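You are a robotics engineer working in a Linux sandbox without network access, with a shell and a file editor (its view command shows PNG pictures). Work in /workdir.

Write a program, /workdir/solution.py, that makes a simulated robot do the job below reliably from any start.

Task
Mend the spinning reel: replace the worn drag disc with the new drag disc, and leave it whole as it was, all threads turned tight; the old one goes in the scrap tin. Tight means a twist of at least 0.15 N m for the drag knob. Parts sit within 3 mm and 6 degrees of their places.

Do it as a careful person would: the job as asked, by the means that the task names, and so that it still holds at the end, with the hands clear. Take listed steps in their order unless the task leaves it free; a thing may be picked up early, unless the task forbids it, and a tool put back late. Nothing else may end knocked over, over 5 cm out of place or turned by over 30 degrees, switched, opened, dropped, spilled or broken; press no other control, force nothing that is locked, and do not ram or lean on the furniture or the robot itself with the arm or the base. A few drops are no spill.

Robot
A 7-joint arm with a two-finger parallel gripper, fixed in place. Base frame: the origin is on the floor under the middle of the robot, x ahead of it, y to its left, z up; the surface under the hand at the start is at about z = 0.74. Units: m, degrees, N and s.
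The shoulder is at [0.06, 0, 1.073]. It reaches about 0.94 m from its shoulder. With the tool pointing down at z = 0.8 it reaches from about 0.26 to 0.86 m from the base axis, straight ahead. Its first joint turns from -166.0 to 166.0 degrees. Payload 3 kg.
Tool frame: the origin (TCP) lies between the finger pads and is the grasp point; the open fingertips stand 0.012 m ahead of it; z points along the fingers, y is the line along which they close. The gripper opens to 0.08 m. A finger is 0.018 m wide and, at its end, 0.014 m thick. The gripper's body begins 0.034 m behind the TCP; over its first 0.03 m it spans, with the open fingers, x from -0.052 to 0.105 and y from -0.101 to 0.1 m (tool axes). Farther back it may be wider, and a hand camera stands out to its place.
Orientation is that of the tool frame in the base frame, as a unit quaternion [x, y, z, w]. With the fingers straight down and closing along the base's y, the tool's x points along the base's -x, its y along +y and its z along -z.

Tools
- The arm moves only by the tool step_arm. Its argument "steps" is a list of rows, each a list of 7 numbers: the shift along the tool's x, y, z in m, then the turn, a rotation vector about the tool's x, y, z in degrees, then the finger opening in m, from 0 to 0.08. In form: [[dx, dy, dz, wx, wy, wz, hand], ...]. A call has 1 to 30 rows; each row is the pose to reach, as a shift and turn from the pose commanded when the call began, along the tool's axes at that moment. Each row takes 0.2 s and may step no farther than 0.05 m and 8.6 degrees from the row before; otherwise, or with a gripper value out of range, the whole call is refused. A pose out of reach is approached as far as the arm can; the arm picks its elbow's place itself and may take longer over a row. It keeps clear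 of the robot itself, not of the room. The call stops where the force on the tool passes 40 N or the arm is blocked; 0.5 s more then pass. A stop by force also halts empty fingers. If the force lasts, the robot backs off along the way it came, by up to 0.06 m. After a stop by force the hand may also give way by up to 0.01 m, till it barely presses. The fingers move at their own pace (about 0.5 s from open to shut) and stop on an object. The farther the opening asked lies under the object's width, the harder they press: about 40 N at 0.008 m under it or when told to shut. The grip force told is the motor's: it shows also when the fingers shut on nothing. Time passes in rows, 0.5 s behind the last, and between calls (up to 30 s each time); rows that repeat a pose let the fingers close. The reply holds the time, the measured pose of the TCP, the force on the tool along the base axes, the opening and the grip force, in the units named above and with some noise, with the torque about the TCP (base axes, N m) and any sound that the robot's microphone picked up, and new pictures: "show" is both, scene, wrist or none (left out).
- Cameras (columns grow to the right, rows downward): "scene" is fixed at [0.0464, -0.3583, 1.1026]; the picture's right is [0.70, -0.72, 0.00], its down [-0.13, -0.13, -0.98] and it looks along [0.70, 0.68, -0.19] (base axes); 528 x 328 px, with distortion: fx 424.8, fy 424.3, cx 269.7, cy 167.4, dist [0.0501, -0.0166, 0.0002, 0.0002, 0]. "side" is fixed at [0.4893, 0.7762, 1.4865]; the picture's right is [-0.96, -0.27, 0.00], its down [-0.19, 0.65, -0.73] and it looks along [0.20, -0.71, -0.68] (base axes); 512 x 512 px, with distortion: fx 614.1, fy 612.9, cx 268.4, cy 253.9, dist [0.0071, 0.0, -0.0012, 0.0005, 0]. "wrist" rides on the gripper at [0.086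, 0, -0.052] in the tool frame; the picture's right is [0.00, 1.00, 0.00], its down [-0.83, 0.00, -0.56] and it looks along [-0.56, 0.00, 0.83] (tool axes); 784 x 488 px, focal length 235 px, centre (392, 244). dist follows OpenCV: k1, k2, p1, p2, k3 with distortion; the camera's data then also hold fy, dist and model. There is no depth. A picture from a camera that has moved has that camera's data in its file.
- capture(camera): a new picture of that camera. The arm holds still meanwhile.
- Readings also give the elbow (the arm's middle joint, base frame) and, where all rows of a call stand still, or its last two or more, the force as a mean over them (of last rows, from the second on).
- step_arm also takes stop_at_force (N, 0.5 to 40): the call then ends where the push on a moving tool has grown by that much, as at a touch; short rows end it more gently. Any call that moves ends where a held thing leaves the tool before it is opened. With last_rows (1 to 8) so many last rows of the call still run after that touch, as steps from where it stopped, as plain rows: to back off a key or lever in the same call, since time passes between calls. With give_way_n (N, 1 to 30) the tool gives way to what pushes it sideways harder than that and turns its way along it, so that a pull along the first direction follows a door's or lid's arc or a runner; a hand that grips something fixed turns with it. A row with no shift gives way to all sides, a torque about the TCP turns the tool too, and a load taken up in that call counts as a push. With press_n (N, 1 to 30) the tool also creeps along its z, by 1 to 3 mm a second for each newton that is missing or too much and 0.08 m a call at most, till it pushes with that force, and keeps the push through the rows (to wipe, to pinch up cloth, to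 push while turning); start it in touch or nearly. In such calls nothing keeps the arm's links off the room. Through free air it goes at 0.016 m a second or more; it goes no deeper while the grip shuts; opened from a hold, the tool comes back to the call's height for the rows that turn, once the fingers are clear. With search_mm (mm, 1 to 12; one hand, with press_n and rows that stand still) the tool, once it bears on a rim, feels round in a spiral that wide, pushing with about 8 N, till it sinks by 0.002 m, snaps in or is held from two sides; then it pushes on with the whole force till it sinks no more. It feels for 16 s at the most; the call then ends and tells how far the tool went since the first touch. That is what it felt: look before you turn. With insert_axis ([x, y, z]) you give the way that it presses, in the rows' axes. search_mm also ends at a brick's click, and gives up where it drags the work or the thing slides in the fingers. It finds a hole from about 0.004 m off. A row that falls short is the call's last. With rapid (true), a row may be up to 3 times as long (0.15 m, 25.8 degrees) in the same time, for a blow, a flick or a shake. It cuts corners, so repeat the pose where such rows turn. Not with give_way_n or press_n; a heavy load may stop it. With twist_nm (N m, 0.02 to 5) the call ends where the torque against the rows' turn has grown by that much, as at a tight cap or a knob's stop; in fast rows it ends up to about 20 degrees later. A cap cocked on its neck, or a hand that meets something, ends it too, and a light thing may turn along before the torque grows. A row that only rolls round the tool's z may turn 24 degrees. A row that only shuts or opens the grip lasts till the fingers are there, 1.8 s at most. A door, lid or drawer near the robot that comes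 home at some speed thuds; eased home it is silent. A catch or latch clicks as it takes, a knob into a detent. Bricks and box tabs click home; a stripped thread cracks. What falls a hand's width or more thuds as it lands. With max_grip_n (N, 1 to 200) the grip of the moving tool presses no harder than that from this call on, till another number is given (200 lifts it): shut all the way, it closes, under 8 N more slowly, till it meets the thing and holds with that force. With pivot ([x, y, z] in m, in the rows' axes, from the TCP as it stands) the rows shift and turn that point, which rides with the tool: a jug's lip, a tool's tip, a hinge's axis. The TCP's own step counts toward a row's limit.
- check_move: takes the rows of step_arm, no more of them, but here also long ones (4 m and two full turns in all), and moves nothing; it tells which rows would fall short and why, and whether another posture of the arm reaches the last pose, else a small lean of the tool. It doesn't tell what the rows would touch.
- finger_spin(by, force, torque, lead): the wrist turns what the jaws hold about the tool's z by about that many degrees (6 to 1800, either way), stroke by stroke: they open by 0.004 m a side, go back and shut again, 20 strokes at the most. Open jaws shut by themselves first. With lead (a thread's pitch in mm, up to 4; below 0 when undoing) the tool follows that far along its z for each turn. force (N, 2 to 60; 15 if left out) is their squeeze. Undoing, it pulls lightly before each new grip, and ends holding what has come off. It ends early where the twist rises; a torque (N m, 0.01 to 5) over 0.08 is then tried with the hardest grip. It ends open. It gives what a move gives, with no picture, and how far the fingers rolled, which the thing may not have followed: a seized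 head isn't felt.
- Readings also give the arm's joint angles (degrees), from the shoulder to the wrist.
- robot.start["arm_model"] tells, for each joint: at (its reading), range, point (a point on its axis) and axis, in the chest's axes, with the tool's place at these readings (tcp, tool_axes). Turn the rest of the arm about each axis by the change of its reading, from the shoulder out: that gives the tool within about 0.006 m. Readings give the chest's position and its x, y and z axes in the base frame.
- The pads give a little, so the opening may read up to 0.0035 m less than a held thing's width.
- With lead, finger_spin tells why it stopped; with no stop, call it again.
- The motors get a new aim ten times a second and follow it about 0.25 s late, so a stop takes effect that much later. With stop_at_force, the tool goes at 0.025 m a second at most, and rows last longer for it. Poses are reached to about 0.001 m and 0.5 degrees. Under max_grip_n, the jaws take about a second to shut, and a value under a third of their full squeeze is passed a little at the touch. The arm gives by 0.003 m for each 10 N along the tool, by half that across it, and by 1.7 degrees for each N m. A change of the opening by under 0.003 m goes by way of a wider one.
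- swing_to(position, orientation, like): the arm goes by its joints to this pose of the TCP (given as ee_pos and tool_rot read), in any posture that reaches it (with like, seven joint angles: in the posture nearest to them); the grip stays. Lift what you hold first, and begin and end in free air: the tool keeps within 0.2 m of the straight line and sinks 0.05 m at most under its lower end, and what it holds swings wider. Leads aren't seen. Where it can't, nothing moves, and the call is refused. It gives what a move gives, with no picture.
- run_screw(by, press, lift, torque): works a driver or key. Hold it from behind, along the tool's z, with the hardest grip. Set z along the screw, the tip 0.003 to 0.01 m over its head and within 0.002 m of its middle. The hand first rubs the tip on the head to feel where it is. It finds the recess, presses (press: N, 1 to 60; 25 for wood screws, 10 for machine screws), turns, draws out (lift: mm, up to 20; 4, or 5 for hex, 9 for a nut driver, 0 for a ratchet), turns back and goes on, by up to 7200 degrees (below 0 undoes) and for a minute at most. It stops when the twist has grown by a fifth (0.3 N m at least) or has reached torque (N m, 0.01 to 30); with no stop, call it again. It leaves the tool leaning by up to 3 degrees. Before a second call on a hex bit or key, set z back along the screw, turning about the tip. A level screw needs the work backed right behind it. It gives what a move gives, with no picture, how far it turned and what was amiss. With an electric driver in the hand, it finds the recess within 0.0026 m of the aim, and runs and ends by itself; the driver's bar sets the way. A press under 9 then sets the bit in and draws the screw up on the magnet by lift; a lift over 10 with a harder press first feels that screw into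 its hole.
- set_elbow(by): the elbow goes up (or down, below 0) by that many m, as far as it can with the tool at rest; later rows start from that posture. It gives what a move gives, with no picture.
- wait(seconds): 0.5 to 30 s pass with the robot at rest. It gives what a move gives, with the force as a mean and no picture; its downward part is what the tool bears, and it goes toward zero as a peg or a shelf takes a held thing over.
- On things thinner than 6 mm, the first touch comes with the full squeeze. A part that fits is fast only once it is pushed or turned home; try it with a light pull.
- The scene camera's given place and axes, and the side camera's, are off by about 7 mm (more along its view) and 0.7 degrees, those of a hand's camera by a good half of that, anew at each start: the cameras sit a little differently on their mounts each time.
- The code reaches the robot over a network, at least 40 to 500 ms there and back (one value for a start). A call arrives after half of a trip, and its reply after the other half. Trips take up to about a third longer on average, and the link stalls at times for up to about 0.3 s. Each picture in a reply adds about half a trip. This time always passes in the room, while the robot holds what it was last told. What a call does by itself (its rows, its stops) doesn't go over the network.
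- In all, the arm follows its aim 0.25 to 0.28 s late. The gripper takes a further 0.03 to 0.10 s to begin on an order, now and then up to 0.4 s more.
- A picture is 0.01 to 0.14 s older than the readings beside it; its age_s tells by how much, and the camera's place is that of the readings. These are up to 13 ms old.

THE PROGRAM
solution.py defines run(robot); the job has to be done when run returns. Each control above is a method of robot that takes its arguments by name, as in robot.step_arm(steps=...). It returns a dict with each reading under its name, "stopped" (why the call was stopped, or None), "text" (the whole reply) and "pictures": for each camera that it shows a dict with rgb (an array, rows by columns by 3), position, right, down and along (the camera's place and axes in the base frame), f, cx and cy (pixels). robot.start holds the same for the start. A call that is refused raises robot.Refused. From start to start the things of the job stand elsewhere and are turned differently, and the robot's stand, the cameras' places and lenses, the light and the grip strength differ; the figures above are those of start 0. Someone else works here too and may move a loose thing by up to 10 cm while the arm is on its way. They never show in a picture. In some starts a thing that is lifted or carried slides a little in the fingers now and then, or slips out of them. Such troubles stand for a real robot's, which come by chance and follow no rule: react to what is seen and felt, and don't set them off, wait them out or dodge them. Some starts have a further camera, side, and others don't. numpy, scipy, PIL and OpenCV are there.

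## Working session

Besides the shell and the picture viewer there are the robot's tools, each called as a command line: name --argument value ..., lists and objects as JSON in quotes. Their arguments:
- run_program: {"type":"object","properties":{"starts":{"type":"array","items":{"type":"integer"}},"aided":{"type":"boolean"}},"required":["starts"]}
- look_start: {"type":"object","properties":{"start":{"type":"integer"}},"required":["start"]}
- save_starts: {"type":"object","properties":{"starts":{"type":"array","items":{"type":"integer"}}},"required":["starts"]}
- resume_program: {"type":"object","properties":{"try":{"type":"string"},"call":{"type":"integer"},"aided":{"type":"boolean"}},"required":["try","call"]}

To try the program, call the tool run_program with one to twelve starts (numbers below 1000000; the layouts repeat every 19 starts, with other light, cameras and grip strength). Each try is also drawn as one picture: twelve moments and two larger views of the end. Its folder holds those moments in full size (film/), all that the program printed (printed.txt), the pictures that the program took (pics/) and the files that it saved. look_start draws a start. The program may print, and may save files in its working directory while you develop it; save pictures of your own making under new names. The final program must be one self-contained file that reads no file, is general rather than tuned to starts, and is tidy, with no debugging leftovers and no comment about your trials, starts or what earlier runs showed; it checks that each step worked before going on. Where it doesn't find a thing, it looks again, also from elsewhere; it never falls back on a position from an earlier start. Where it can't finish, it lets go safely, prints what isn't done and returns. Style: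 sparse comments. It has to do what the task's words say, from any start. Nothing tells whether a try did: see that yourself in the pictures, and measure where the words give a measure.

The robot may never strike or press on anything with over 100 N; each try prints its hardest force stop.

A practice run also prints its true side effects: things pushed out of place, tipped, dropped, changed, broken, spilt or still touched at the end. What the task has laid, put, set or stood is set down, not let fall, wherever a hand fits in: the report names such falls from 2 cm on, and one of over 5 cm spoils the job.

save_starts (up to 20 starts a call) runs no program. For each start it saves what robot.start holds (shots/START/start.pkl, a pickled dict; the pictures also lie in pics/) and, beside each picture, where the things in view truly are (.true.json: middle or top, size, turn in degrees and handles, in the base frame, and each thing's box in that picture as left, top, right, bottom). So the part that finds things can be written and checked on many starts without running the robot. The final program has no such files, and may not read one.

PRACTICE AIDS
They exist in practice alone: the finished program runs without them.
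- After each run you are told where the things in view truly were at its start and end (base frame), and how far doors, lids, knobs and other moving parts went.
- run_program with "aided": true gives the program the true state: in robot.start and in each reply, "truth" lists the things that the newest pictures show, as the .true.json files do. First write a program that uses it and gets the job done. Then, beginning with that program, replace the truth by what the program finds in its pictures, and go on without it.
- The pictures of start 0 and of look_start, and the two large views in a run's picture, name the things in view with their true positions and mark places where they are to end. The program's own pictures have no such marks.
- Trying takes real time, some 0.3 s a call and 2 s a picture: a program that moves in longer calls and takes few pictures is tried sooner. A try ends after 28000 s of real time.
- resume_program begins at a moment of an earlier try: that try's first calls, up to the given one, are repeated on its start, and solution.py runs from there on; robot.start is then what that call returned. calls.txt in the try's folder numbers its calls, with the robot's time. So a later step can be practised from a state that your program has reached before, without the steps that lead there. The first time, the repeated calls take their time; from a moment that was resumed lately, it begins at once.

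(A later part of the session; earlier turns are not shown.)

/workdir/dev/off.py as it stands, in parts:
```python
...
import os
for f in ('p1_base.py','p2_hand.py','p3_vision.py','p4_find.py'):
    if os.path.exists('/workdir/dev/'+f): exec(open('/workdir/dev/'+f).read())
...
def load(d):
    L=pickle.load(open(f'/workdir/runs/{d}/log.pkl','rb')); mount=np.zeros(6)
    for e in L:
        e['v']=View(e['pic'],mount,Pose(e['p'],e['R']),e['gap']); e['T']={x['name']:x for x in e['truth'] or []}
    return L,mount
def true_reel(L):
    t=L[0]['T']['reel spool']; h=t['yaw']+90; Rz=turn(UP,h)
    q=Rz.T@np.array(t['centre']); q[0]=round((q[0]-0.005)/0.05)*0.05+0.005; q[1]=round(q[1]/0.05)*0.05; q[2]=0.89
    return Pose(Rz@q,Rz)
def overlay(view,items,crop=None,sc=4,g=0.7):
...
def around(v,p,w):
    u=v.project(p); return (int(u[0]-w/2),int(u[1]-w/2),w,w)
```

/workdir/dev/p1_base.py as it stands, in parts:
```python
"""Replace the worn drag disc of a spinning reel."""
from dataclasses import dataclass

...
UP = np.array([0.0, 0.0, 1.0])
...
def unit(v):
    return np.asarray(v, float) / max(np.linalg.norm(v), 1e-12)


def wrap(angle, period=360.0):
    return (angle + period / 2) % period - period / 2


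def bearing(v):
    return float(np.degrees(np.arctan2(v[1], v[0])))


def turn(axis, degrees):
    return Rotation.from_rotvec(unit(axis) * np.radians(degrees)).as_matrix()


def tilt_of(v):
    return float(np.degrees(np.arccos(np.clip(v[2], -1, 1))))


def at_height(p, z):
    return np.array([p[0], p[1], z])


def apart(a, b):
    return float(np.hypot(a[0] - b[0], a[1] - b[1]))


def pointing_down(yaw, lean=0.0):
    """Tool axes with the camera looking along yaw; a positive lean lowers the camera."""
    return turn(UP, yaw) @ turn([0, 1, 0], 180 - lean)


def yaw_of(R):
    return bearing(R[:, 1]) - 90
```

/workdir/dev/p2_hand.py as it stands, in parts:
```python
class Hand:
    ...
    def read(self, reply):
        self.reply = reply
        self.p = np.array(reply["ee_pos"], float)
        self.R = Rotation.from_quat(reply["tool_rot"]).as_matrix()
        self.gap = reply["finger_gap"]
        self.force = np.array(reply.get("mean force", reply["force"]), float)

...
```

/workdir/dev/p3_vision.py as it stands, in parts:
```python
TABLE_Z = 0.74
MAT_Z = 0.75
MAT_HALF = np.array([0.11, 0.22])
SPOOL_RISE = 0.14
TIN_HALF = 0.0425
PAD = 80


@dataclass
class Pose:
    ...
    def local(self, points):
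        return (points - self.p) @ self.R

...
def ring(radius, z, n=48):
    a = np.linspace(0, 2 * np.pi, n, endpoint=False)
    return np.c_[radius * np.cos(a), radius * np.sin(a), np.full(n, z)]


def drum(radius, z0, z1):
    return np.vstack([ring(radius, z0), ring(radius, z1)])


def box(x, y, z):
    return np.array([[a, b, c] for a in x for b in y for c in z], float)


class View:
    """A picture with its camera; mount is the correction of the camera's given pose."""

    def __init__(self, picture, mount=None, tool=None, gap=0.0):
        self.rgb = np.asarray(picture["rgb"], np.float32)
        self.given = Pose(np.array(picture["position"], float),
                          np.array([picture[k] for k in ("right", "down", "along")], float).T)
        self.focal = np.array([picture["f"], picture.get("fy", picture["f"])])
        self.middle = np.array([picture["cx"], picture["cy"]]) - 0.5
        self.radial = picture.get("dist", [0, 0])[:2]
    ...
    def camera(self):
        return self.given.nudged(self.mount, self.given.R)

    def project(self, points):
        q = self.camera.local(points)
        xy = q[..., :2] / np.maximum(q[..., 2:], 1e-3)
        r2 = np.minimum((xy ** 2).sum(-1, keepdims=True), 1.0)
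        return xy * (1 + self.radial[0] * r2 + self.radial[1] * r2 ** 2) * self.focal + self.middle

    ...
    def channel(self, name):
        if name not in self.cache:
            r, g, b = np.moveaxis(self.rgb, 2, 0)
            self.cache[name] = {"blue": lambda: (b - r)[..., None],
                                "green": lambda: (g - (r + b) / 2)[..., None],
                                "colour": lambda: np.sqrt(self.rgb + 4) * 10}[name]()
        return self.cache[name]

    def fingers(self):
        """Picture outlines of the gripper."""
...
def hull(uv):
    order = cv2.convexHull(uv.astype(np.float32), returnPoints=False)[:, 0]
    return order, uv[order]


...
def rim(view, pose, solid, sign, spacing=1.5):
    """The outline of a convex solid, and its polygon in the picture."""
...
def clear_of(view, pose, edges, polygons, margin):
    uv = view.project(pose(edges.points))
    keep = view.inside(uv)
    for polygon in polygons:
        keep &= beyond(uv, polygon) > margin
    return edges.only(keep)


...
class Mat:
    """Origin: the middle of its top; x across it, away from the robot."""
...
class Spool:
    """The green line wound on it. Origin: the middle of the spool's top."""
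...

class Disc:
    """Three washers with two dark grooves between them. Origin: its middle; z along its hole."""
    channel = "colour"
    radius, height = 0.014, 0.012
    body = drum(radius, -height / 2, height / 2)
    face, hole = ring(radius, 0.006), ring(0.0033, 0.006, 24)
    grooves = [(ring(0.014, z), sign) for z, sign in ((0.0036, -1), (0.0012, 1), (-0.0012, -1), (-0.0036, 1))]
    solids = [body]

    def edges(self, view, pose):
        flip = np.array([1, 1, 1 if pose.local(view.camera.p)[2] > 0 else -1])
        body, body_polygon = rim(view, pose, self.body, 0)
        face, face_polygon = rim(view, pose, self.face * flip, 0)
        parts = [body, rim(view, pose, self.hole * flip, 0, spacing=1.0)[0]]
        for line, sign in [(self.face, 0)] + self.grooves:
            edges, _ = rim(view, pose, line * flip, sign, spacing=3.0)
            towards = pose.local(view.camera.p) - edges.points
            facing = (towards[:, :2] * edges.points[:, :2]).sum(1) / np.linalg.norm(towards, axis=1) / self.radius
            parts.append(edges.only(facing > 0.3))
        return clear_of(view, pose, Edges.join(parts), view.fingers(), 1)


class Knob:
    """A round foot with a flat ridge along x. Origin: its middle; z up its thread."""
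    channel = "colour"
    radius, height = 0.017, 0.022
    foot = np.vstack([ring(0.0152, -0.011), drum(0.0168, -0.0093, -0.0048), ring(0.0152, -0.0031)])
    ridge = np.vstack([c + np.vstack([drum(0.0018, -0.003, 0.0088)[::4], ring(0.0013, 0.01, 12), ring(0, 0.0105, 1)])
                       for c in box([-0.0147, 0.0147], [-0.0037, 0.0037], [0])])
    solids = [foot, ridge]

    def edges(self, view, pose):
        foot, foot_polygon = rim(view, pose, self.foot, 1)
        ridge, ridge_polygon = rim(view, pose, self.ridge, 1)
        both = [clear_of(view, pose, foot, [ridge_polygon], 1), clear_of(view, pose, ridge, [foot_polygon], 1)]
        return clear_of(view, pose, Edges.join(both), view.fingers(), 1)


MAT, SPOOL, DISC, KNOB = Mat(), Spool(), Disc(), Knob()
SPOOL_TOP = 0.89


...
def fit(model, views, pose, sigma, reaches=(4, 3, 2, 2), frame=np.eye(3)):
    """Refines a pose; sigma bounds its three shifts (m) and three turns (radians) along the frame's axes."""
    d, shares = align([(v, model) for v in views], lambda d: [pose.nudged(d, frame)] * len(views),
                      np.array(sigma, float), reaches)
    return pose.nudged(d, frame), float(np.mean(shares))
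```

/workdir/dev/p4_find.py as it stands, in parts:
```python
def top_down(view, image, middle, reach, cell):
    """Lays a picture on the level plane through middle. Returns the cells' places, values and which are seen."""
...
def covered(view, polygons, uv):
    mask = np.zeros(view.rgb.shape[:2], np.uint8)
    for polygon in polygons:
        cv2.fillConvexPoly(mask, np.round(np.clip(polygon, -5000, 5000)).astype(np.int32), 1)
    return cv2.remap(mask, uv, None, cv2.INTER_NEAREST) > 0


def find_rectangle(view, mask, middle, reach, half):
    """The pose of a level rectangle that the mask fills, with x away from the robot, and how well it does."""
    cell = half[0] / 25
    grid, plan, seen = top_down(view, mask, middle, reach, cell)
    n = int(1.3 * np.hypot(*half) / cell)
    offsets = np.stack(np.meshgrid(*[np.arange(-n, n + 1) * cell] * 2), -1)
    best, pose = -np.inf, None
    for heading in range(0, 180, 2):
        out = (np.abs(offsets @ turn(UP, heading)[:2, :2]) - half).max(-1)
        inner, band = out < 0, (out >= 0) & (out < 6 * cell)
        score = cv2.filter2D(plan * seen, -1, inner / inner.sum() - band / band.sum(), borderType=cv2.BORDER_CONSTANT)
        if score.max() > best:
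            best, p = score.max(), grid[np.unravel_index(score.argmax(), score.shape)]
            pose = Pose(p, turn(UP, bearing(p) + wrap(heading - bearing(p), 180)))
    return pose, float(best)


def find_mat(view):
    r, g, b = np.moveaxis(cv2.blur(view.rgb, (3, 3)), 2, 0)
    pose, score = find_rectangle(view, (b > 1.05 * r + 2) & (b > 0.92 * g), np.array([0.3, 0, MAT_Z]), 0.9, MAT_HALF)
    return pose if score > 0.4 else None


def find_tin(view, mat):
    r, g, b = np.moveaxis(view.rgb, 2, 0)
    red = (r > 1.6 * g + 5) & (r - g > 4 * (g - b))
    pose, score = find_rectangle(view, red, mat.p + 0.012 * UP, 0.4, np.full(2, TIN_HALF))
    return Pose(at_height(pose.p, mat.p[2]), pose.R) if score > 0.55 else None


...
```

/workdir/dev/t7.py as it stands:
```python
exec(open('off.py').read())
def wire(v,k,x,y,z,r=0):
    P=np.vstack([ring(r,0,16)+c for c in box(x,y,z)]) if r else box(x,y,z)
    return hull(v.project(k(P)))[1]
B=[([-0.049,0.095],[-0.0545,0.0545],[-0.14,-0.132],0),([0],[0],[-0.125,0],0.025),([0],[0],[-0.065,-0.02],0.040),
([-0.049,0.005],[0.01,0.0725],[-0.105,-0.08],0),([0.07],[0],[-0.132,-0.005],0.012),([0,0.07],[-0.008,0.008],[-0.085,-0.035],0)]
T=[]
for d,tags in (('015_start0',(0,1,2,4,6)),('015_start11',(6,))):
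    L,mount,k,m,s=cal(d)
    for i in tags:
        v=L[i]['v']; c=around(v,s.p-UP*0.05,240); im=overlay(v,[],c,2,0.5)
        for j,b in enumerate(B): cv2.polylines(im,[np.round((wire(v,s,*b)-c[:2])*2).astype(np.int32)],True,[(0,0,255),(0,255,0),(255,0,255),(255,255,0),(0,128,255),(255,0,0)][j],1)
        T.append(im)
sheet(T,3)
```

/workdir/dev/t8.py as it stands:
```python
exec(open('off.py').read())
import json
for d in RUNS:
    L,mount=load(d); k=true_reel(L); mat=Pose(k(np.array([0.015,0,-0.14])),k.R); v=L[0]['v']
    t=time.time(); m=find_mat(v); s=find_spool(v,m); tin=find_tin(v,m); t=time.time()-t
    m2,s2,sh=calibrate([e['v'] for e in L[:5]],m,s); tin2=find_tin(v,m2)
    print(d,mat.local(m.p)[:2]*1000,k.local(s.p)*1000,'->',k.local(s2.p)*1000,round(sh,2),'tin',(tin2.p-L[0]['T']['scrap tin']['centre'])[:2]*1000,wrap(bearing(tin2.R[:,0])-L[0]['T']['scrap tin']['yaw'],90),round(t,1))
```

```bash
cd /workdir/dev; python3 - <<'E'
s=open('p3_vision.py').read()
s=s.replace('''                                "green": lambda: (g - (r + b) / 2)[..., None],
''','''                                "green": lambda: (g - (r + b) / 2)[..., None],
                                "red": lambda: (r + b - 2 * g)[..., None],
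''')
s=s.replace('''class Disc:
''','''class Tin:
    """Origin: the middle of its underside."""
    channel = "red"
    body = np.vstack([c + drum(0.01, 0, TIN_HEIGHT) for c in box([-0.0325, 0.0325], [-0.0325, 0.0325], [0])])

    def edges(self, view, pose):
        return clear_of(view, pose, rim(view, pose, self.body, -1, spacing=3)[0], view.fingers(), 3)


class Disc:
''')
s=s.replace('TIN_HALF = 0.0425','TIN_HALF, TIN_HEIGHT = 0.0425, 0.018')
s=s.replace('''MAT, SPOOL, DISC, KNOB = Mat(), Spool(), Disc(), Knob()
SPOOL_TOP = 0.89
''','''MAT, SPOOL, TIN, DISC, KNOB = Mat(), Spool(), Tin(), Disc(), Knob()
''')
s=s.replace('''    solids = [body]
''','''    solids = [body]
    rests = [np.eye(3)] + attitudes([15, 30, 50, 70], 30) + attitudes([90], 12, 180)
''')
s=s.replace('''    solids = [foot, ridge]
''','''    solids = [foot, ridge]
    rests = (attitudes([0, 180], 15, 180) + attitudes([100, 122], 15) + attitudes([90], 15, spin=90)
             + [R for spin in (0, 45, 90, 135) for R in attitudes([22], 45, spin=spin)])
''')
s=s.replace('''class View:
''','''def attitudes(tilts, step, span=360, spin=0):
    return [turn(UP, yaw) @ turn([1, 0, 0], tilt) @ turn(UP, spin) for tilt in tilts for yaw in range(0, span, step)]


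class View:
''')
s=s.replace('TABLE_Z = 0.74\n','')
open('p3_vision.py','w').write(s)

s=open('p4_find.py').read()
s=s.replace('''def find_rectangle(view, mask, middle, reach, half):''','''def find_rectangle(view, mask, middle, reach, half, cell):''').replace('    cell = half[0] / 25\n','')
s=s.replace('out < 6 * cell','out < half[0] / 4').replace('range(0, 180, 2)','range(0, 180, 3)')
s=s.replace('''    pose, score = find_rectangle(view, (b > 1.05 * r + 2) & (b > 0.92 * g), np.array([0.3, 0, MAT_Z]), 0.9, MAT_HALF)
''','''    blue = (b > 1.05 * r + 2) & (b > 0.92 * g)
    pose, score = find_rectangle(view, blue, np.array([0.3, 0, MAT_Z]), 0.9, MAT_HALF, 0.005)
''')
s=s.replace('''0.4, np.full(2, TIN_HALF))
    return Pose(at_height(pose.p, mat.p[2]), pose.R) if score > 0.55 else None
''','''0.4, np.full(2, TIN_HALF), 0.0035)
    if score < 0.5:
        return None
    pose, share = fit(TIN, [view], Pose(at_height(pose.p, mat.p[2]), pose.R), LEVEL_FIT, (6, 4, 3, 2))
    return pose if share > 0.35 else None
''')
s+='''def tints(rgb):
    """Warmth, greenness and brightness, as logarithms."""
    r, g, b = np.moveaxis(np.log(rgb + 6), -1, 0)
    return np.stack([r - b, g - (r + b) / 2, (r + g + b) / 3], -1)


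def tint_within(view, pose, solid):
    mask = np.zeros(view.rgb.shape[:2], np.uint8)
    cv2.fillConvexPoly(mask, np.round(hull(view.project(pose(solid)))[1]).astype(np.int32), 1)
    return np.median(tints(view.rgb[mask > 0]), 0) if mask.any() else np.full(3, 9.0)


def find_spots(view, likeness, middle, hidden):
    """Places where something of a part's size and colour stands out, as (score, place), the best first."""
    cell = 0.002
    grid, plan, seen = top_down(view, tints(view.rgb), middle, 0.55, cell)
    seen &= ~covered(view, hidden, view.project(grid).astype(np.float32))
    seen &= np.linalg.norm(grid - view.camera.p, axis=-1) < 0.55
    plan = cv2.GaussianBlur(plan, None, 0.005 / cell)
    differences = [np.linalg.norm((plan - np.roll(plan, np.round(way[:2] / cell).astype(int), (0, 1))) * [2, 5, 1], axis=-1)
                   for way in ring(0.032, 0, 8)]
    score = np.minimum(np.sort(differences, axis=0)[:4].mean(0), 1.5) * likeness(plan) * seen
    peaks = (score == cv2.dilate(score, np.ones((17, 17)))) & (score > 0.15)
    return sorted(zip(score[peaks], grid[peaks]), key=lambda s: -s[0])


'''
open('p4_find.py','w').write(s)
s=open('p3_vision.py').read()
s=s.replace('PAD = 80\n','PAD = 80\nLEVEL_FIT = (0.004, 0.004, 1e-5, 1e-5, 1e-5, 0.05)\n')
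open('p3_vision.py','w').write(s)
E
cat > p5_room.py <<'E'
@dataclass
class Block:
    """A box, grown sideways by radius."""
    pose: Pose
    half: np.ndarray
    radius: float

    def distance(self, points):
        q = np.abs(self.pose.local(points)) - self.half
        side = np.linalg.norm(np.maximum(q[..., :2], 0), axis=-1) + np.minimum(q[..., :2].max(-1), 0) - self.radius
        return np.hypot(np.maximum(side, 0), np.maximum(q[..., 2], 0)) + np.minimum(np.maximum(side, q[..., 2]), 0)

    def outline(self, view):
        corners = box(*np.c_[-self.half, self.half])
        return hull(view.project(self.pose(np.vstack([c + ring(self.radius, 0, 12) for c in corners]))))[1]


def block(frame, x, y, z, radius=0.0):
    low, high = np.array([x, y, z], float).T
    return Block(Pose(frame((low + high) / 2), frame.R), (high - low) / 2, radius)


def nearest(blocks, points):
    return min(float(b.distance(points).min()) for b in blocks)


def skin(x, y, z, spacing):
    points = box(*[np.linspace(a, b, int(np.ceil((b - a) / spacing)) + 1) for a, b in (x, y, z)])
    return points[((points == points.min(0)) | (points == points.max(0))).any(1)]


GRIPPER_BODY = np.vstack([skin((-0.052, 0.105), (-0.101, 0.101), (-0.1, -0.034), 0.011)]
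                         + [ring(0.055, z, 16) for z in np.arange(-0.27, -0.1, 0.02)])


def gripper_points(opening):
    finger = np.vstack([skin((-0.009, 0.009), (0, 0.014), (-0.008, 0.012), 0.005),
                        box([-0.0105, 0, 0.0105], [0.02], [-0.016]), box([-0.0105, 0, 0.0105], [0.025], [-0.026])])
    finger[:, 1] += opening / 2
    return np.vstack([finger, finger * [1, -1, 1], GRIPPER_BODY])


@dataclass
class Part:
    """A loose part: tint is its colour against the mat's, seat its middle's height over the spool."""
    name: str
    model: object
    tint: tuple
    seat: float
    pose: Pose = None

    @property
    def points(self):
        return np.vstack(self.model.solids)

    @property
    def upright(self):
        return tilt_of(self.pose.R[:, 2]) < 7


@dataclass
class Grasp:
    """A tool pose and opening, the tool's axes for setting the part down, and whether it is fit for mounting."""
    tool: Pose
    opening: float
    width: float
    release: np.ndarray
    straight: bool


class Room:
    """What stands round the reel, for keeping the hand clear of it."""

    def __init__(self, shoulder, mat, spool, parts):
        self.shoulder, self.mat, self.spool, self.parts = shoulder, mat, spool, parts
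        self.tin = None

    @property
    def heading(self):
        return bearing(self.mat.R[:, 0])

    @property
    def travel_z(self):
        return self.spool.p[2] + 0.068

    def floors(self):
        blocks = [block(self.mat, (-2, 2), (-2, 2), (-0.1, -0.01)),
                  block(self.mat, *np.c_[-MAT_HALF, MAT_HALF], (-0.05, 0)),
                  block(self.spool, (-0.045, 0.095), (-0.055, 0.055), (-0.18, -0.132))]
        if self.tin:
            blocks.append(block(self.tin, (-TIN_HALF, TIN_HALF), (-TIN_HALF, TIN_HALF), (-0.04, 0.004)))
        return blocks

    def floor_z(self, p):
        top = at_height(p, self.spool.p[2])
        return max(b.pose.p[2] + b.half[2] for b in self.floors() if (abs(b.pose.local(top)[:2]) < b.half[:2]).all())

    def reel(self):
        """Body and spool, rotor and bail, shaft, crank, rod and foot."""
        return [block(self.spool, (0, 0), (0, 0), (-0.115, 0), 0.024),
                block(self.spool, (0, 0), (0, 0), (-0.062, -0.018), 0.04),
                block(self.spool, (0, 0), (0, 0), (0, 0.021), 0.003),
                block(self.spool, (-0.049, 0.004), (0.012, 0.0725), (-0.11, -0.085)),
                block(self.spool, (0.07, 0.07), (0, 0), (-0.132, -0.018), 0.012),
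                block(self.spool, (0, 0.07), (-0.008, 0.008), (-0.09, -0.04))]

    def leaflet(self):
        foot = Pose(self.mat(np.array([MAT_HALF[0], 0, -0.01])), self.mat.R @ turn([0, 1, 0], 32))
        return block(foot, (0.005, 0.1), (-0.26, 0.26), (0, 0.33))

    def obstacles(self, but=None):
        blocks = self.reel() + [self.leaflet(), block(self.mat, (-0.03, -0.03), (0.14, 0.14), (0, 0.007), 0.002)]
        for quarter in range(4 if self.tin else 0):
            wall = Pose(self.tin.p, self.tin.R @ turn(UP, 90 * quarter))
            blocks.append(block(wall, (TIN_HALF - 0.003, TIN_HALF), (-TIN_HALF, TIN_HALF), (0, TIN_HEIGHT)))
        for part in self.parts:
            if part is not but and part.pose:
                half = part.model.height / 2
                blocks.append(block(part.pose, (0, 0), (0, 0), (-half, half), part.model.radius))
        return blocks

    def clearance(self, tools, points, but=None):
        return nearest(self.obstacles(but) + self.floors(), np.vstack([tool(points) for tool in tools]))

    def reachable(self, tool):
        flange = tool.p - 0.207 * tool.R[:, 2] - self.shoulder
        along = flange @ tool.R[:, 2]
        across = np.sqrt(flange @ flange - along ** 2) - 0.088
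        return np.hypot(along, across) < 0.705 and abs(wrap(yaw_of(tool.R) - bearing(tool.p) - 45)) < 148

    def in_sight(self, eye, p):
        ray = p + np.linspace(0.1, 1, 40)[:, None] * (eye - p)
        return nearest(self.reel() + [self.leaflet()], ray) > 0.008

    def on_shaft(self, pose):
        return apart(pose.p, self.spool.p) < 0.008 and pose.p[2] > self.spool.p[2]

    def in_tin(self, pose):
        q = self.tin.local(pose.p)
        return (np.abs(q[:2]) < TIN_HALF - 0.012).all() and q[2] < 0.02

    def grips(self, part):
        """Ways to hold a part: the point under the TCP, the TCP's least rise over it, width, yaw, lean, straight."""
        pose, axis = part.pose, part.pose.R[:, 2]
        level = abs(axis[2]) > 0.98
        middle = pose.p - 0.006 * axis * (part.model is KNOB)
        if part.model is KNOB and part.upright:
            for yaw in bearing(pose.R[:, 0]) + np.array([0, 180]):
                yield pose.p, 0.011, RIDGE_WIDTH, yaw, 0, True
        if level and (part.model is DISC or part.upright):
            for yaw, lean in product(self.heading + np.arange(0, 360, 15), (0, 10, 18, 24, -15, -30, -42)):
                yield middle, 0.0075, 2 * part.model.radius, yaw, lean, part.model is DISC and part.upright and not lean
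            return
        yaw = bearing(pose.R[:, 1] if level else axis)
        for yaw, lean in product((yaw, yaw + 180), range(*LEANS, 5)):
            yield middle, 0.003, 2 * part.model.radius, yaw, lean, False

    def grasp(self, part):
        """The best way to take a part, or None."""
        obstacles, floors = self.obstacles(but=part), self.floors()
        best, best_cost = None, np.inf
        for middle, least, width, yaw, lean, straight in self.grips(part):
            R, axis = pointing_down(yaw, lean), part.pose.R[:, 2]
            slant = np.degrees(np.arctan2(axis @ turn(UP, yaw)[:, 0], axis[2]))
            righted = lean + (wrap(slant, 180) if part.model is DISC else slant)
            release = np.clip(righted, *LEANS)
            cost = 0.01 * (not straight) + 1e-4 * abs(lean) + 5e-4 * abs(righted - release)
            cost += 1e-5 * abs(wrap(yaw - self.heading))
            if cost > best_cost or not self.reachable(Pose(middle, R)):
                continue
            for margin in (0.016, 0.007):
                points = gripper_points(width + margin)
                rises = (r for r in least + np.arange(0, 0.0081, 0.001)
                         if nearest(floors, Pose(middle + r * UP, R)(points)) > 0.001)
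                rise = next(rises, None)
                if rise is None:
                    continue
                tool = Pose(middle + rise * UP, R)
                room = nearest(obstacles, np.vstack([tool(points - d * UP) for d in (0, 0.012, 0.035)]))
                total = cost + 2 * (rise - least) + 3 * max(0.012 - room, 0) + 0.5 * (0.016 - margin)
                if room > 0.001 and total < best_cost:
                    best_cost = total
                    best = Grasp(tool, width + margin, width, pointing_down(yaw, release), straight)
        return best


E
sed -i 's/^from dataclasses import dataclass/&\nfrom itertools import product/' p1_base.py
sed -i 's/^PAD = 80/PAD = 80\nRIDGE_WIDTH = 0.011\nPITCH = 0.0008\nLEANS = (-45, 26)/' p3_vision.py
sed -i "s/'p4_find.py')/'p4_find.py','p5_room.py')/" off.py
cat > t10.py <<'E'
exec(open('off.py').read())
import json
for s in range(19):
    T={}
    for f in glob.glob(f'/workdir/shots/{s}/pics/*.true.json'):
        for x in json.load(open(f))['things']: T[x['name']]=x
    k=true_reel([dict(T=T)]); mat=Pose(k(np.array([0.015,0,-0.14])),k.R)
    n=T['new drag disc']
    part=Part('new',DISC,None,0,Pose(np.array(n['centre']),k.R@turn([0,1,0],-n['tilt'])))
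    room=Room(np.array([0.06,0,1.073]),mat,k,[part]); t=T['scrap tin']; room.tin=Pose(at_height(t['top'],0.75),turn(UP,t['yaw']))
    t=time.time(); g=room.grasp(part); t=time.time()-t
    print(s,k.local(part.pose.p)*1000,g and (round(wrap(yaw_of(g.tool.R)-room.heading)),round(tilt_of(-g.tool.R[:,2])),g.opening,g.straight,(g.tool.p-part.pose.p)[2].round(4),round(nearest(room.obstacles(part),g.tool(gripper_points(g.opening))),3)),round(t,1))
E
python3 t10.py; python3 t8.py
```

```text
0 [ -50.  241. -144.] (75, 0, 0.044, True, np.float64(0.0075), 0.031) 0.9
1 [ -88.  114. -134.] (-45, 10, 0.044, False, np.float64(0.0085), 0.012) 4.7
2 [ -59.91  175.66 -134.  ] (-45, 0, 0.044, True, np.float64(0.0075), 0.029) 3.2
015_start0 [-5.  5.] [-2.02  2.84  0.  ] -> [ 0.62 -0.34  0.01] 0.91 tin [ 1.29 -0.62] -0.07209486088936501 4.9
015_start1 [-10.   0.] [-7.    2.35  0.  ] -> [ 1.35 -0.24  0.4 ] 0.86 tin [ 1.26 -0.39] 0.04615424052465755 4.8
015_start2 [-2.79  4.54] [-0.34  4.07  0.  ] -> [0.84 0.15 0.41] 0.91 tin [1.29 2.36] -0.09196713669300038 4.4
015_start5 [0. 0.] [-1.01  1.46  0.  ] -> [ 0.86  0.53 -0.15] 0.9 tin [ 3.04 -0.51] -0.32664965356923403 4.8
015_start7 [-2.29 -1.02] [-2.64  1.9   0.  ] -> [-0.    0.87 -0.24] 0.89 tin [0.46 1.78] -0.08518699318409517 4.7
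015_start8 [-6.32 -7.07] [-2.44 -2.95  0.  ] -> [ 0.62 -0.15 -0.22] 0.91 tin [0.83 1.3 ] 0.0436907894180365 4.3
015_start9 [-5. -5.] [-3.   -0.24  0.  ] -> [-0.65  0.8   0.01] 0.92 tin [ 0.56 -0.31] -0.300861457168736 4.7
015_start10 [ 1.25 -6.57] [ 0.89 -2.43  0.  ] -> [0.67 0.23 0.28] 0.9 tin [1.84 1.68] -0.15905995096650827 4.8
015_start11 [-5.  0.] [-3.   -4.16  0.  ] -> [-0.3  -0.98 -0.25] 0.89 tin [-0.1  -0.36] 0.07035460872378962 4.5
015_start13 [-10.  -5.] [-5.   -2.05  0.  ] -> [-0.86 -0.99 -0.04] 0.91 tin [-0.06 -1.61] -0.17779495701600467 4.4
015_start16 [5. 0.] [ 5.   -3.08  0.  ] -> [ 0.13 -0.71 -0.29] 0.9 tin [ 1.93 -1.22] -0.011277127135940646 4.6
015_start17 [ 0. -5.] [-1.01 -0.64  0.  ] -> [ 0.37 -0.13  0.27] 0.89 tin [ 1.51 -0.4 ] -0.22358831932569956 4.5Traceback (most recent call last):
  File "/workdir/dev/t10.py", line 10, in <module>
    room=Room(np.array([0.06,0,1.073]),mat,k,[part]); t=T['scrap tin']; room.tin=Pose(at_height(t['top'],0.75),turn(UP,t['yaw']))
                                                                                                ~^^^^^^^
KeyError: 'top'
```

```bash
cd /workdir/dev; python3 - <<'E'
s=open('p5_room.py').read()
old=s[s.index('    def floor_z'):s.index('    def reel')]
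s=s.replace(old,'''    def floor_z(self, points, margin=0.0):
        """The height of what lies under each point."""
        heights = [np.where((abs(b.pose.local(points)[..., :2]) < b.half[:2] + margin).all(-1), b.pose.p[2] + b.half[2], 0)
                   for b in self.floors()]
        return np.max(heights, 0)

''')
old=s[s.index('    def grasp(self'):]
s=s.replace(old,'''    def grasp(self, part):
        """The best way to take a part, or None."""
        obstacles, axis = self.obstacles(but=part), part.pose.R[:, 2]
        options = []
        for (middle, least, width, yaw, lean, straight), margin in product(self.grips(part), (0.016, 0.007)):
            slant = np.degrees(np.arctan2(axis @ turn(UP, yaw)[:, 0], axis[2]))
            righted = lean + (wrap(slant, 180) if part.model is DISC else slant)
            release = np.clip(righted, *LEANS)
            cost = (0.02 * (not straight) + 1e-4 * abs(lean) + 5e-4 * abs(righted - release)
                    + 1e-5 * abs(wrap(yaw - self.heading)) - 0.5 * margin)
            tool = Pose(middle + least * UP, pointing_down(yaw, lean))
            options.append((cost, Grasp(tool, width + margin, width, pointing_down(yaw, release), straight)))
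        best, best_cost = None, np.inf
        for cost, grasp in sorted(options, key=lambda option: option[0]):
            if cost > best_cost:
                break
            points = grasp.tool(gripper_points(grasp.opening))
            rise = max((self.floor_z(points, 0.003) + 0.0012 - points[:, 2]).max(), 0)
            if rise > 0.006 or not self.reachable(grasp.tool):
                continue
            grasp.tool.p = grasp.tool.p + rise * UP
            room = nearest(obstacles, np.vstack([points + rise * UP - d * grasp.tool.R[:, 2] for d in (0, HOVER)]))
            cost += 2 * rise + 5 * max(0.011 - room, 0)
            if room > 0.001 and cost < best_cost:
                best, best_cost = grasp, cost
        return best


''')
s=s.replace('''def nearest(blocks, points):
    return min(float(b.distance(points).min()) for b in blocks)
''','''def nearest(blocks, points):
    return min(float(b.distance(points).min()) for b in blocks)
''')
s=s.replace('(-0.1, -0.034), 0.011)','(-0.1, -0.034), 0.013)')
open('p5_room.py','w').write(s)
E
sed -i 's/^PAD = 80/PAD = 80\nHOVER = 0.035/' p3_vision.py
sed -i "s/t\['top'\]/t.get('top',t.get('centre'))/" t10.py; python3 t10.py
```

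```text
0 [ -50.  241. -144.] (90, 0, 0.044, True, np.float64(0.0075), 0.031) 0.1
1 [ -88.  114. -134.] (-45, 10, 0.044, False, np.float64(0.0086), 0.012) 0.6
2 [ -59.91  175.66 -134.  ] (-45, 0, 0.044, True, np.float64(0.0075), 0.029) 0.1
3 [  18.  186. -134.] (0, 0, 0.044, True, np.float64(0.0075), 0.012) 0.0
4 [ -84.87   34.55 -134.  ] (0, 24, 0.044, False, np.float64(0.0098), 0.013) 0.9
5 [ -54.  159. -134.] (-45, 0, 0.044, True, np.float64(0.0075), 0.014) 0.1
6 [ -27.  174. -134.] (-60, 0, 0.044, True, np.float64(0.0075), 0.026) 0.1
7 [-103.96  117.06 -138.  ] (0, 25, 0.044, False, np.float64(0.0082), 0.024) 0.1
8 [ -66.28  168.29 -134.  ] (-45, 0, 0.044, True, np.float64(0.0075), 0.028) 0.1
9 [  30.  138. -134.] (120, 42, 0.044, False, np.float64(0.0101), 0.01) 0.8
10 [  72.11  146.87 -134.  ] (120, 42, 0.044, False, np.float64(0.0101), 0.01) 1.0
11 [ -86.   -2. -134.] (0, 24, 0.044, False, np.float64(0.0098), 0.013) 0.9
12 [  52.  209. -134.] (0, 10, 0.044, False, np.float64(0.0086), 0.03) 0.2
13 [-161.    6. -144.] (0, 0, 0.044, True, np.float64(0.0075), 0.051) 0.0
14 [ -82.75   71.62 -134.  ] (0, 24, 0.044, False, np.float64(0.0098), 0.013) 0.9
15 [  58.  201. -134.] (0, 10, 0.044, False, np.float64(0.0086), 0.027) 0.2
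16 [ -77.  -22. -134.] (15, 24, 0.044, False, np.float64(0.0098), 0.011) 0.7
17 [ -82.   83. -134.] (0, 24, 0.044, False, np.float64(0.0098), 0.013) 0.9
18 [ -43.  170. -134.] (-45, 0, 0.044, True, np.float64(0.0075), 0.013) 0.1
```

```bash
cd /workdir; ls runs/015_start10/film | head -20; python3 - <<'E'
import pickle,glob,numpy as np
for d in sorted(glob.glob('/workdir/runs/015_*')):
    L=pickle.load(open(d+'/log.pkl','rb')); T={x['name']:x for x in L[0]['truth']}
    k=np.array(T['reel spool']['centre']); h=np.radians(T['reel spool']['yaw']+90); Rz=np.array([[np.cos(h),-np.sin(h)],[np.sin(h),np.cos(h)]])
    t=T['spinning reel leaflet']; print(d[-7:],np.round(Rz.T@(np.array(t['centre'])-k)[:2],3),t['size'],t['yaw']-T['reel spool']['yaw'],t['foot_top_z'],[n for n in T if 'reel' not in n and 'drag' not in n])
E
```

```text
00_0s.png
01_6s.png
02_11s.png
03_11s.png
04_20s.png
05_27s.png
06_33s.png
07_41s.png
08_48s.png
09_48s.png
10_54s.png
11_55s.png
_start0 [ 0.265 -0.02 ] [0.42, 0.193, 0.265] -5.0 [0.74, 1.005] ['scrap tin']
_start1 [ 0.283 -0.017] [0.42, 0.193, 0.265] 6.0 [0.74, 1.005] ['scrap tin']
start10 [0.279 0.012] [0.42, 0.193, 0.265] 0.0 [0.74, 1.005] ['scrap tin']
start11 [ 0.27  -0.027] [0.42, 0.193, 0.265] 5.0 [0.74, 1.005] ['scrap tin']
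start13 [ 0.287 -0.019] [0.42, 0.193, 0.265] 0.0 [0.74, 1.005] ['scrap tin']
start16 [ 0.27  -0.029] [0.42, 0.193, 0.265] -10.0 [0.74, 1.005] ['scrap tin']
start17 [ 0.292 -0.02 ] [0.42, 0.193, 0.265] -1.0 [0.74, 1.005] ['scrap tin']
_start2 [0.261 0.029] [0.42, 0.193, 0.265] -5.0 [0.74, 1.005] ['scrap tin']
_start5 [ 0.292 -0.009] [0.42, 0.193, 0.265] -5.0 [0.74, 1.005] ['scrap tin']
_start7 [ 0.295 -0.023] [0.42, 0.193, 0.265] -2.0 [0.74, 1.005] ['scrap tin']
_start8 [ 0.295 -0.026] [0.42, 0.193, 0.265] 2.0 [0.74, 1.005] ['scrap tin']
_start9 [ 0.26  -0.005] [0.42, 0.193, 0.265] 0.0 [0.74, 1.005] ['scrap tin']
```

View /workdir/runs/015_start10/film.png

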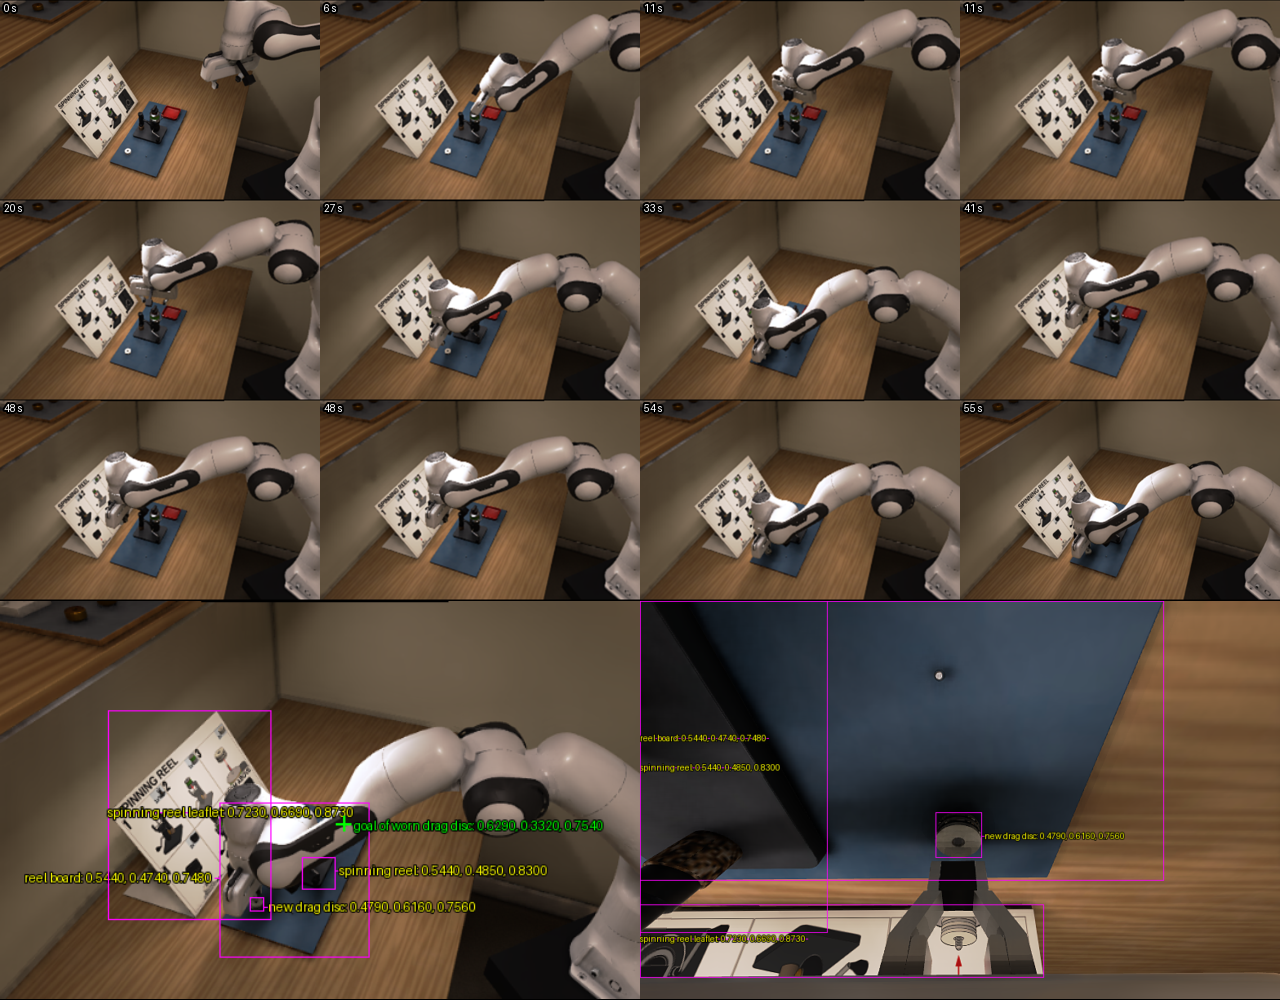

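```bash
cd /workdir; python3 - <<'E'
import cv2,numpy as np,glob
a=cv2.imread('runs/015_start10/film/00_0s.png'); print(a.shape)
b=cv2.imread('runs/015_start10/film/04_20s.png'); c=cv2.imread('runs/015_start10/film/01_6s.png')
H,W=a.shape[:2]; f=W/320
def cr(im,x,y,w=90): 
    im=im[int(y*f):int((y+w)*f),int(x*f):int((x+w)*f)]; return (255*(cv2.resize(im,(450,450),interpolation=cv2.INTER_CUBIC)/255)**0.7).astype(np.uint8)
T=[cr(a,190,10),cr(b,105,30),cr(c,140,40)]
for s in (0,1,2):
    im=cv2.imread(glob.glob(f'shots/{s}/pics/*side.png')[0]); T.append((255*(cv2.resize(im,(450,450))/255)**0.7).astype(np.uint8))
cv2.imwrite('/tmp/a.png',np.vstack([np.hstack(T[:3]),np.hstack(T[3:])]))
E
```

```text
(400, 640, 3)
```

View /tmp/a.png

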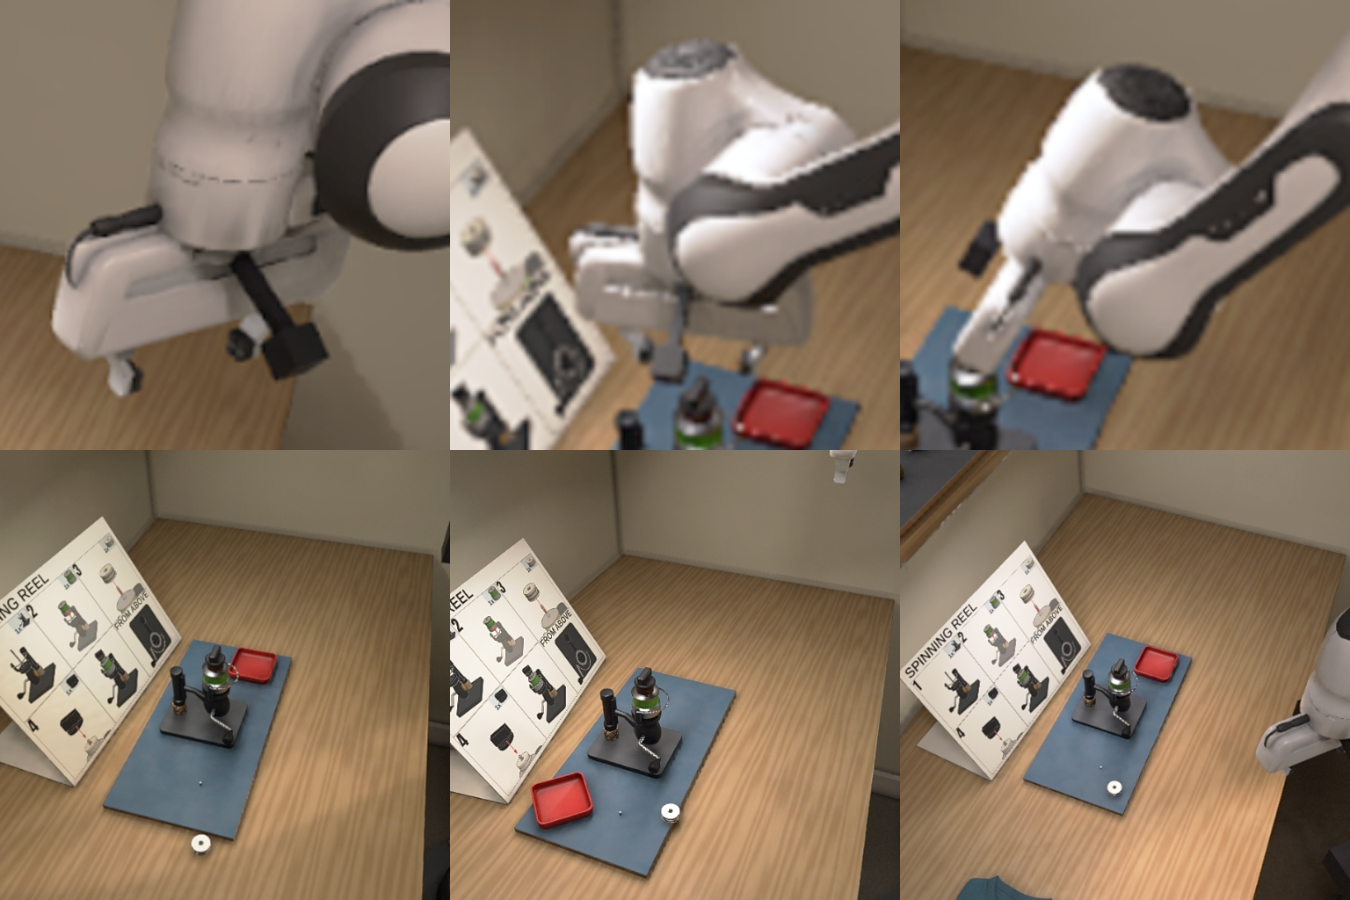

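```bash
cd /workdir/dev; python3 - <<'E'
s=open('p5_room.py').read()
old=s[s.index('GRIPPER_BODY = '):s.index('def gripper_points')]
s=s.replace(old,'''GRIPPER_BODY = np.vstack([skin((-0.052, 0.04), (-0.101, 0.101), (-0.1, -0.034), 0.013),
                          skin((0.05, 0.105), (-0.025, 0.025), (-0.085, -0.034), 0.013)]
                         + [ring(0.055, z, 16) for z in np.arange(-0.27, -0.1, 0.02)])
WRIST = np.vstack([ring(0.056, z, 16) for z in np.arange(-0.05, 0.131, 0.02)])


''')
s=s.replace("turn([0, 1, 0], 32))\n        return block(foot, (0.005, 0.1)","turn([0, 1, 0], 35))\n        return block(foot, (0.01, 0.1)")
old=s[s.index('    def clearance'):s.index('    def in_sight')]
s=s.replace(old,'''    def wrist(self, tool):
        """The middle of the wrist, with z along its bending axis."""
        down = tool.R[:, 2]
        left = unit(np.cross(tool.p - self.shoulder, down))
        ahead = np.cross(down, left)
        return Pose(tool.p - 0.207 * down - 0.088 * ahead, np.c_[down, -ahead, left])

    def swept(self, tools, points):
        return np.vstack([tool(points) for tool in tools] + [self.wrist(tool)(WRIST) for tool in tools])

    def clearance(self, tools, points, but=None):
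        return nearest(self.obstacles(but) + self.floors(), self.swept(tools, points))

    def reachable(self, tool):
        return (np.linalg.norm(self.wrist(tool).p - self.shoulder) < 0.708
                and abs(wrap(yaw_of(tool.R) - bearing(tool.p) - 45)) < 150)

''')
s=s.replace('''            room = nearest(obstacles, np.vstack([points + rise * UP - d * grasp.tool.R[:, 2] for d in (0, HOVER)]))
''','''            room = nearest(obstacles, self.swept([grasp.tool, grasp.hover], gripper_points(grasp.opening)))
''')
s=s.replace('''    straight: bool

''','''    straight: bool

    @property
    def hover(self):
        return Pose(self.tool.p - HOVER * self.tool.R[:, 2], self.tool.R)

''')
open('p5_room.py','w').write(s)
E
python3 t10.py; python3 - <<'E'
exec(open('/workdir/dev/off.py').read())
r=Room(np.array([0.06,0,1.073]),None,None,[]); w=r.wrist(Pose(np.array([0.7,0,0.8]),pointing_down(0))); print(w, np.linalg.det(w.R))
E
```

```text
0 [ -50.  241. -144.] (90, 0, 0.044, True, np.float64(0.0075), 0.032) 0.1
1 [ -88.  114. -134.] (-45, 10, 0.044, False, np.float64(0.0086), 0.012) 0.8
2 [ -59.91  175.66 -134.  ] (-45, 0, 0.044, True, np.float64(0.0075), 0.029) 0.1
3 [  18.  186. -134.] (0, 0, 0.044, True, np.float64(0.0075), 0.012) 0.0
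4 [ -84.87   34.55 -134.  ] (0, 24, 0.044, False, np.float64(0.0098), 0.013) 1.1
5 [ -54.  159. -134.] (-45, 0, 0.044, True, np.float64(0.0075), 0.014) 0.1
6 [ -27.  174. -134.] (-60, 0, 0.044, True, np.float64(0.0075), 0.026) 0.1
7 [-103.96  117.06 -138.  ] (0, 25, 0.044, False, np.float64(0.0082), 0.024) 0.1
8 [ -66.28  168.29 -134.  ] (-45, 0, 0.044, True, np.float64(0.0075), 0.028) 0.1
9 [  30.  138. -134.] (120, 42, 0.044, False, np.float64(0.0101), 0.014) 1.2
10 [  72.11  146.87 -134.  ] (0, 0, 0.044, True, np.float64(0.0075), 0.016) 0.0
11 [ -86.   -2. -134.] (0, 24, 0.044, False, np.float64(0.0098), 0.013) 1.2
12 [  52.  209. -134.] (0, 10, 0.044, False, np.float64(0.0086), 0.036) 0.3
13 [-161.    6. -144.] (0, 0, 0.044, True, np.float64(0.0075), 0.051) 0.0
14 [ -82.75   71.62 -134.  ] (0, 24, 0.044, False, np.float64(0.0098), 0.013) 1.4
15 [  58.  201. -134.] (0, 10, 0.044, False, np.float64(0.0086), 0.028) 0.4
16 [ -77.  -22. -134.] (15, 24, 0.044, False, np.float64(0.0098), 0.011) 0.9
17 [ -82.   83. -134.] (0, 24, 0.044, False, np.float64(0.0098), 0.013) 1.5
18 [ -43.  170. -134.] (-45, 0, 0.044, True, np.float64(0.0075), 0.013) 0.1
Pose(p=array([0.61, 0.  , 1.01]), R=array([[ 0., -1.,  0.],
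       [ 0.,  0.,  1.],
       [-1., -0.,  0.]])) 1.0
```

```bash
cd /workdir/dev; python3 - <<'E'
s=open('t7.py').read()
a=s.index('B=['); b=s.index('T=[]')
s=s[:a]+"B=[([-0.044,0.003],[0.012,0.047],[-0.108,-0.088],0),([-0.049,-0.030],[0.045,0.0725],[-0.112,-0.093],0)]\n"+s[b:]
s=s.replace("around(v,s.p-UP*0.05,240); im=overlay(v,[],c,2,0.5)","around(v,s(np.array([-0.02,0.04,-0.1])),120); im=overlay(v,[],c,4,0.5)").replace("c[:2])*2","c[:2]+.5)*4")
open('t7.py','w').write(s)
E
python3 t7.py
```

```text
(no output)
```

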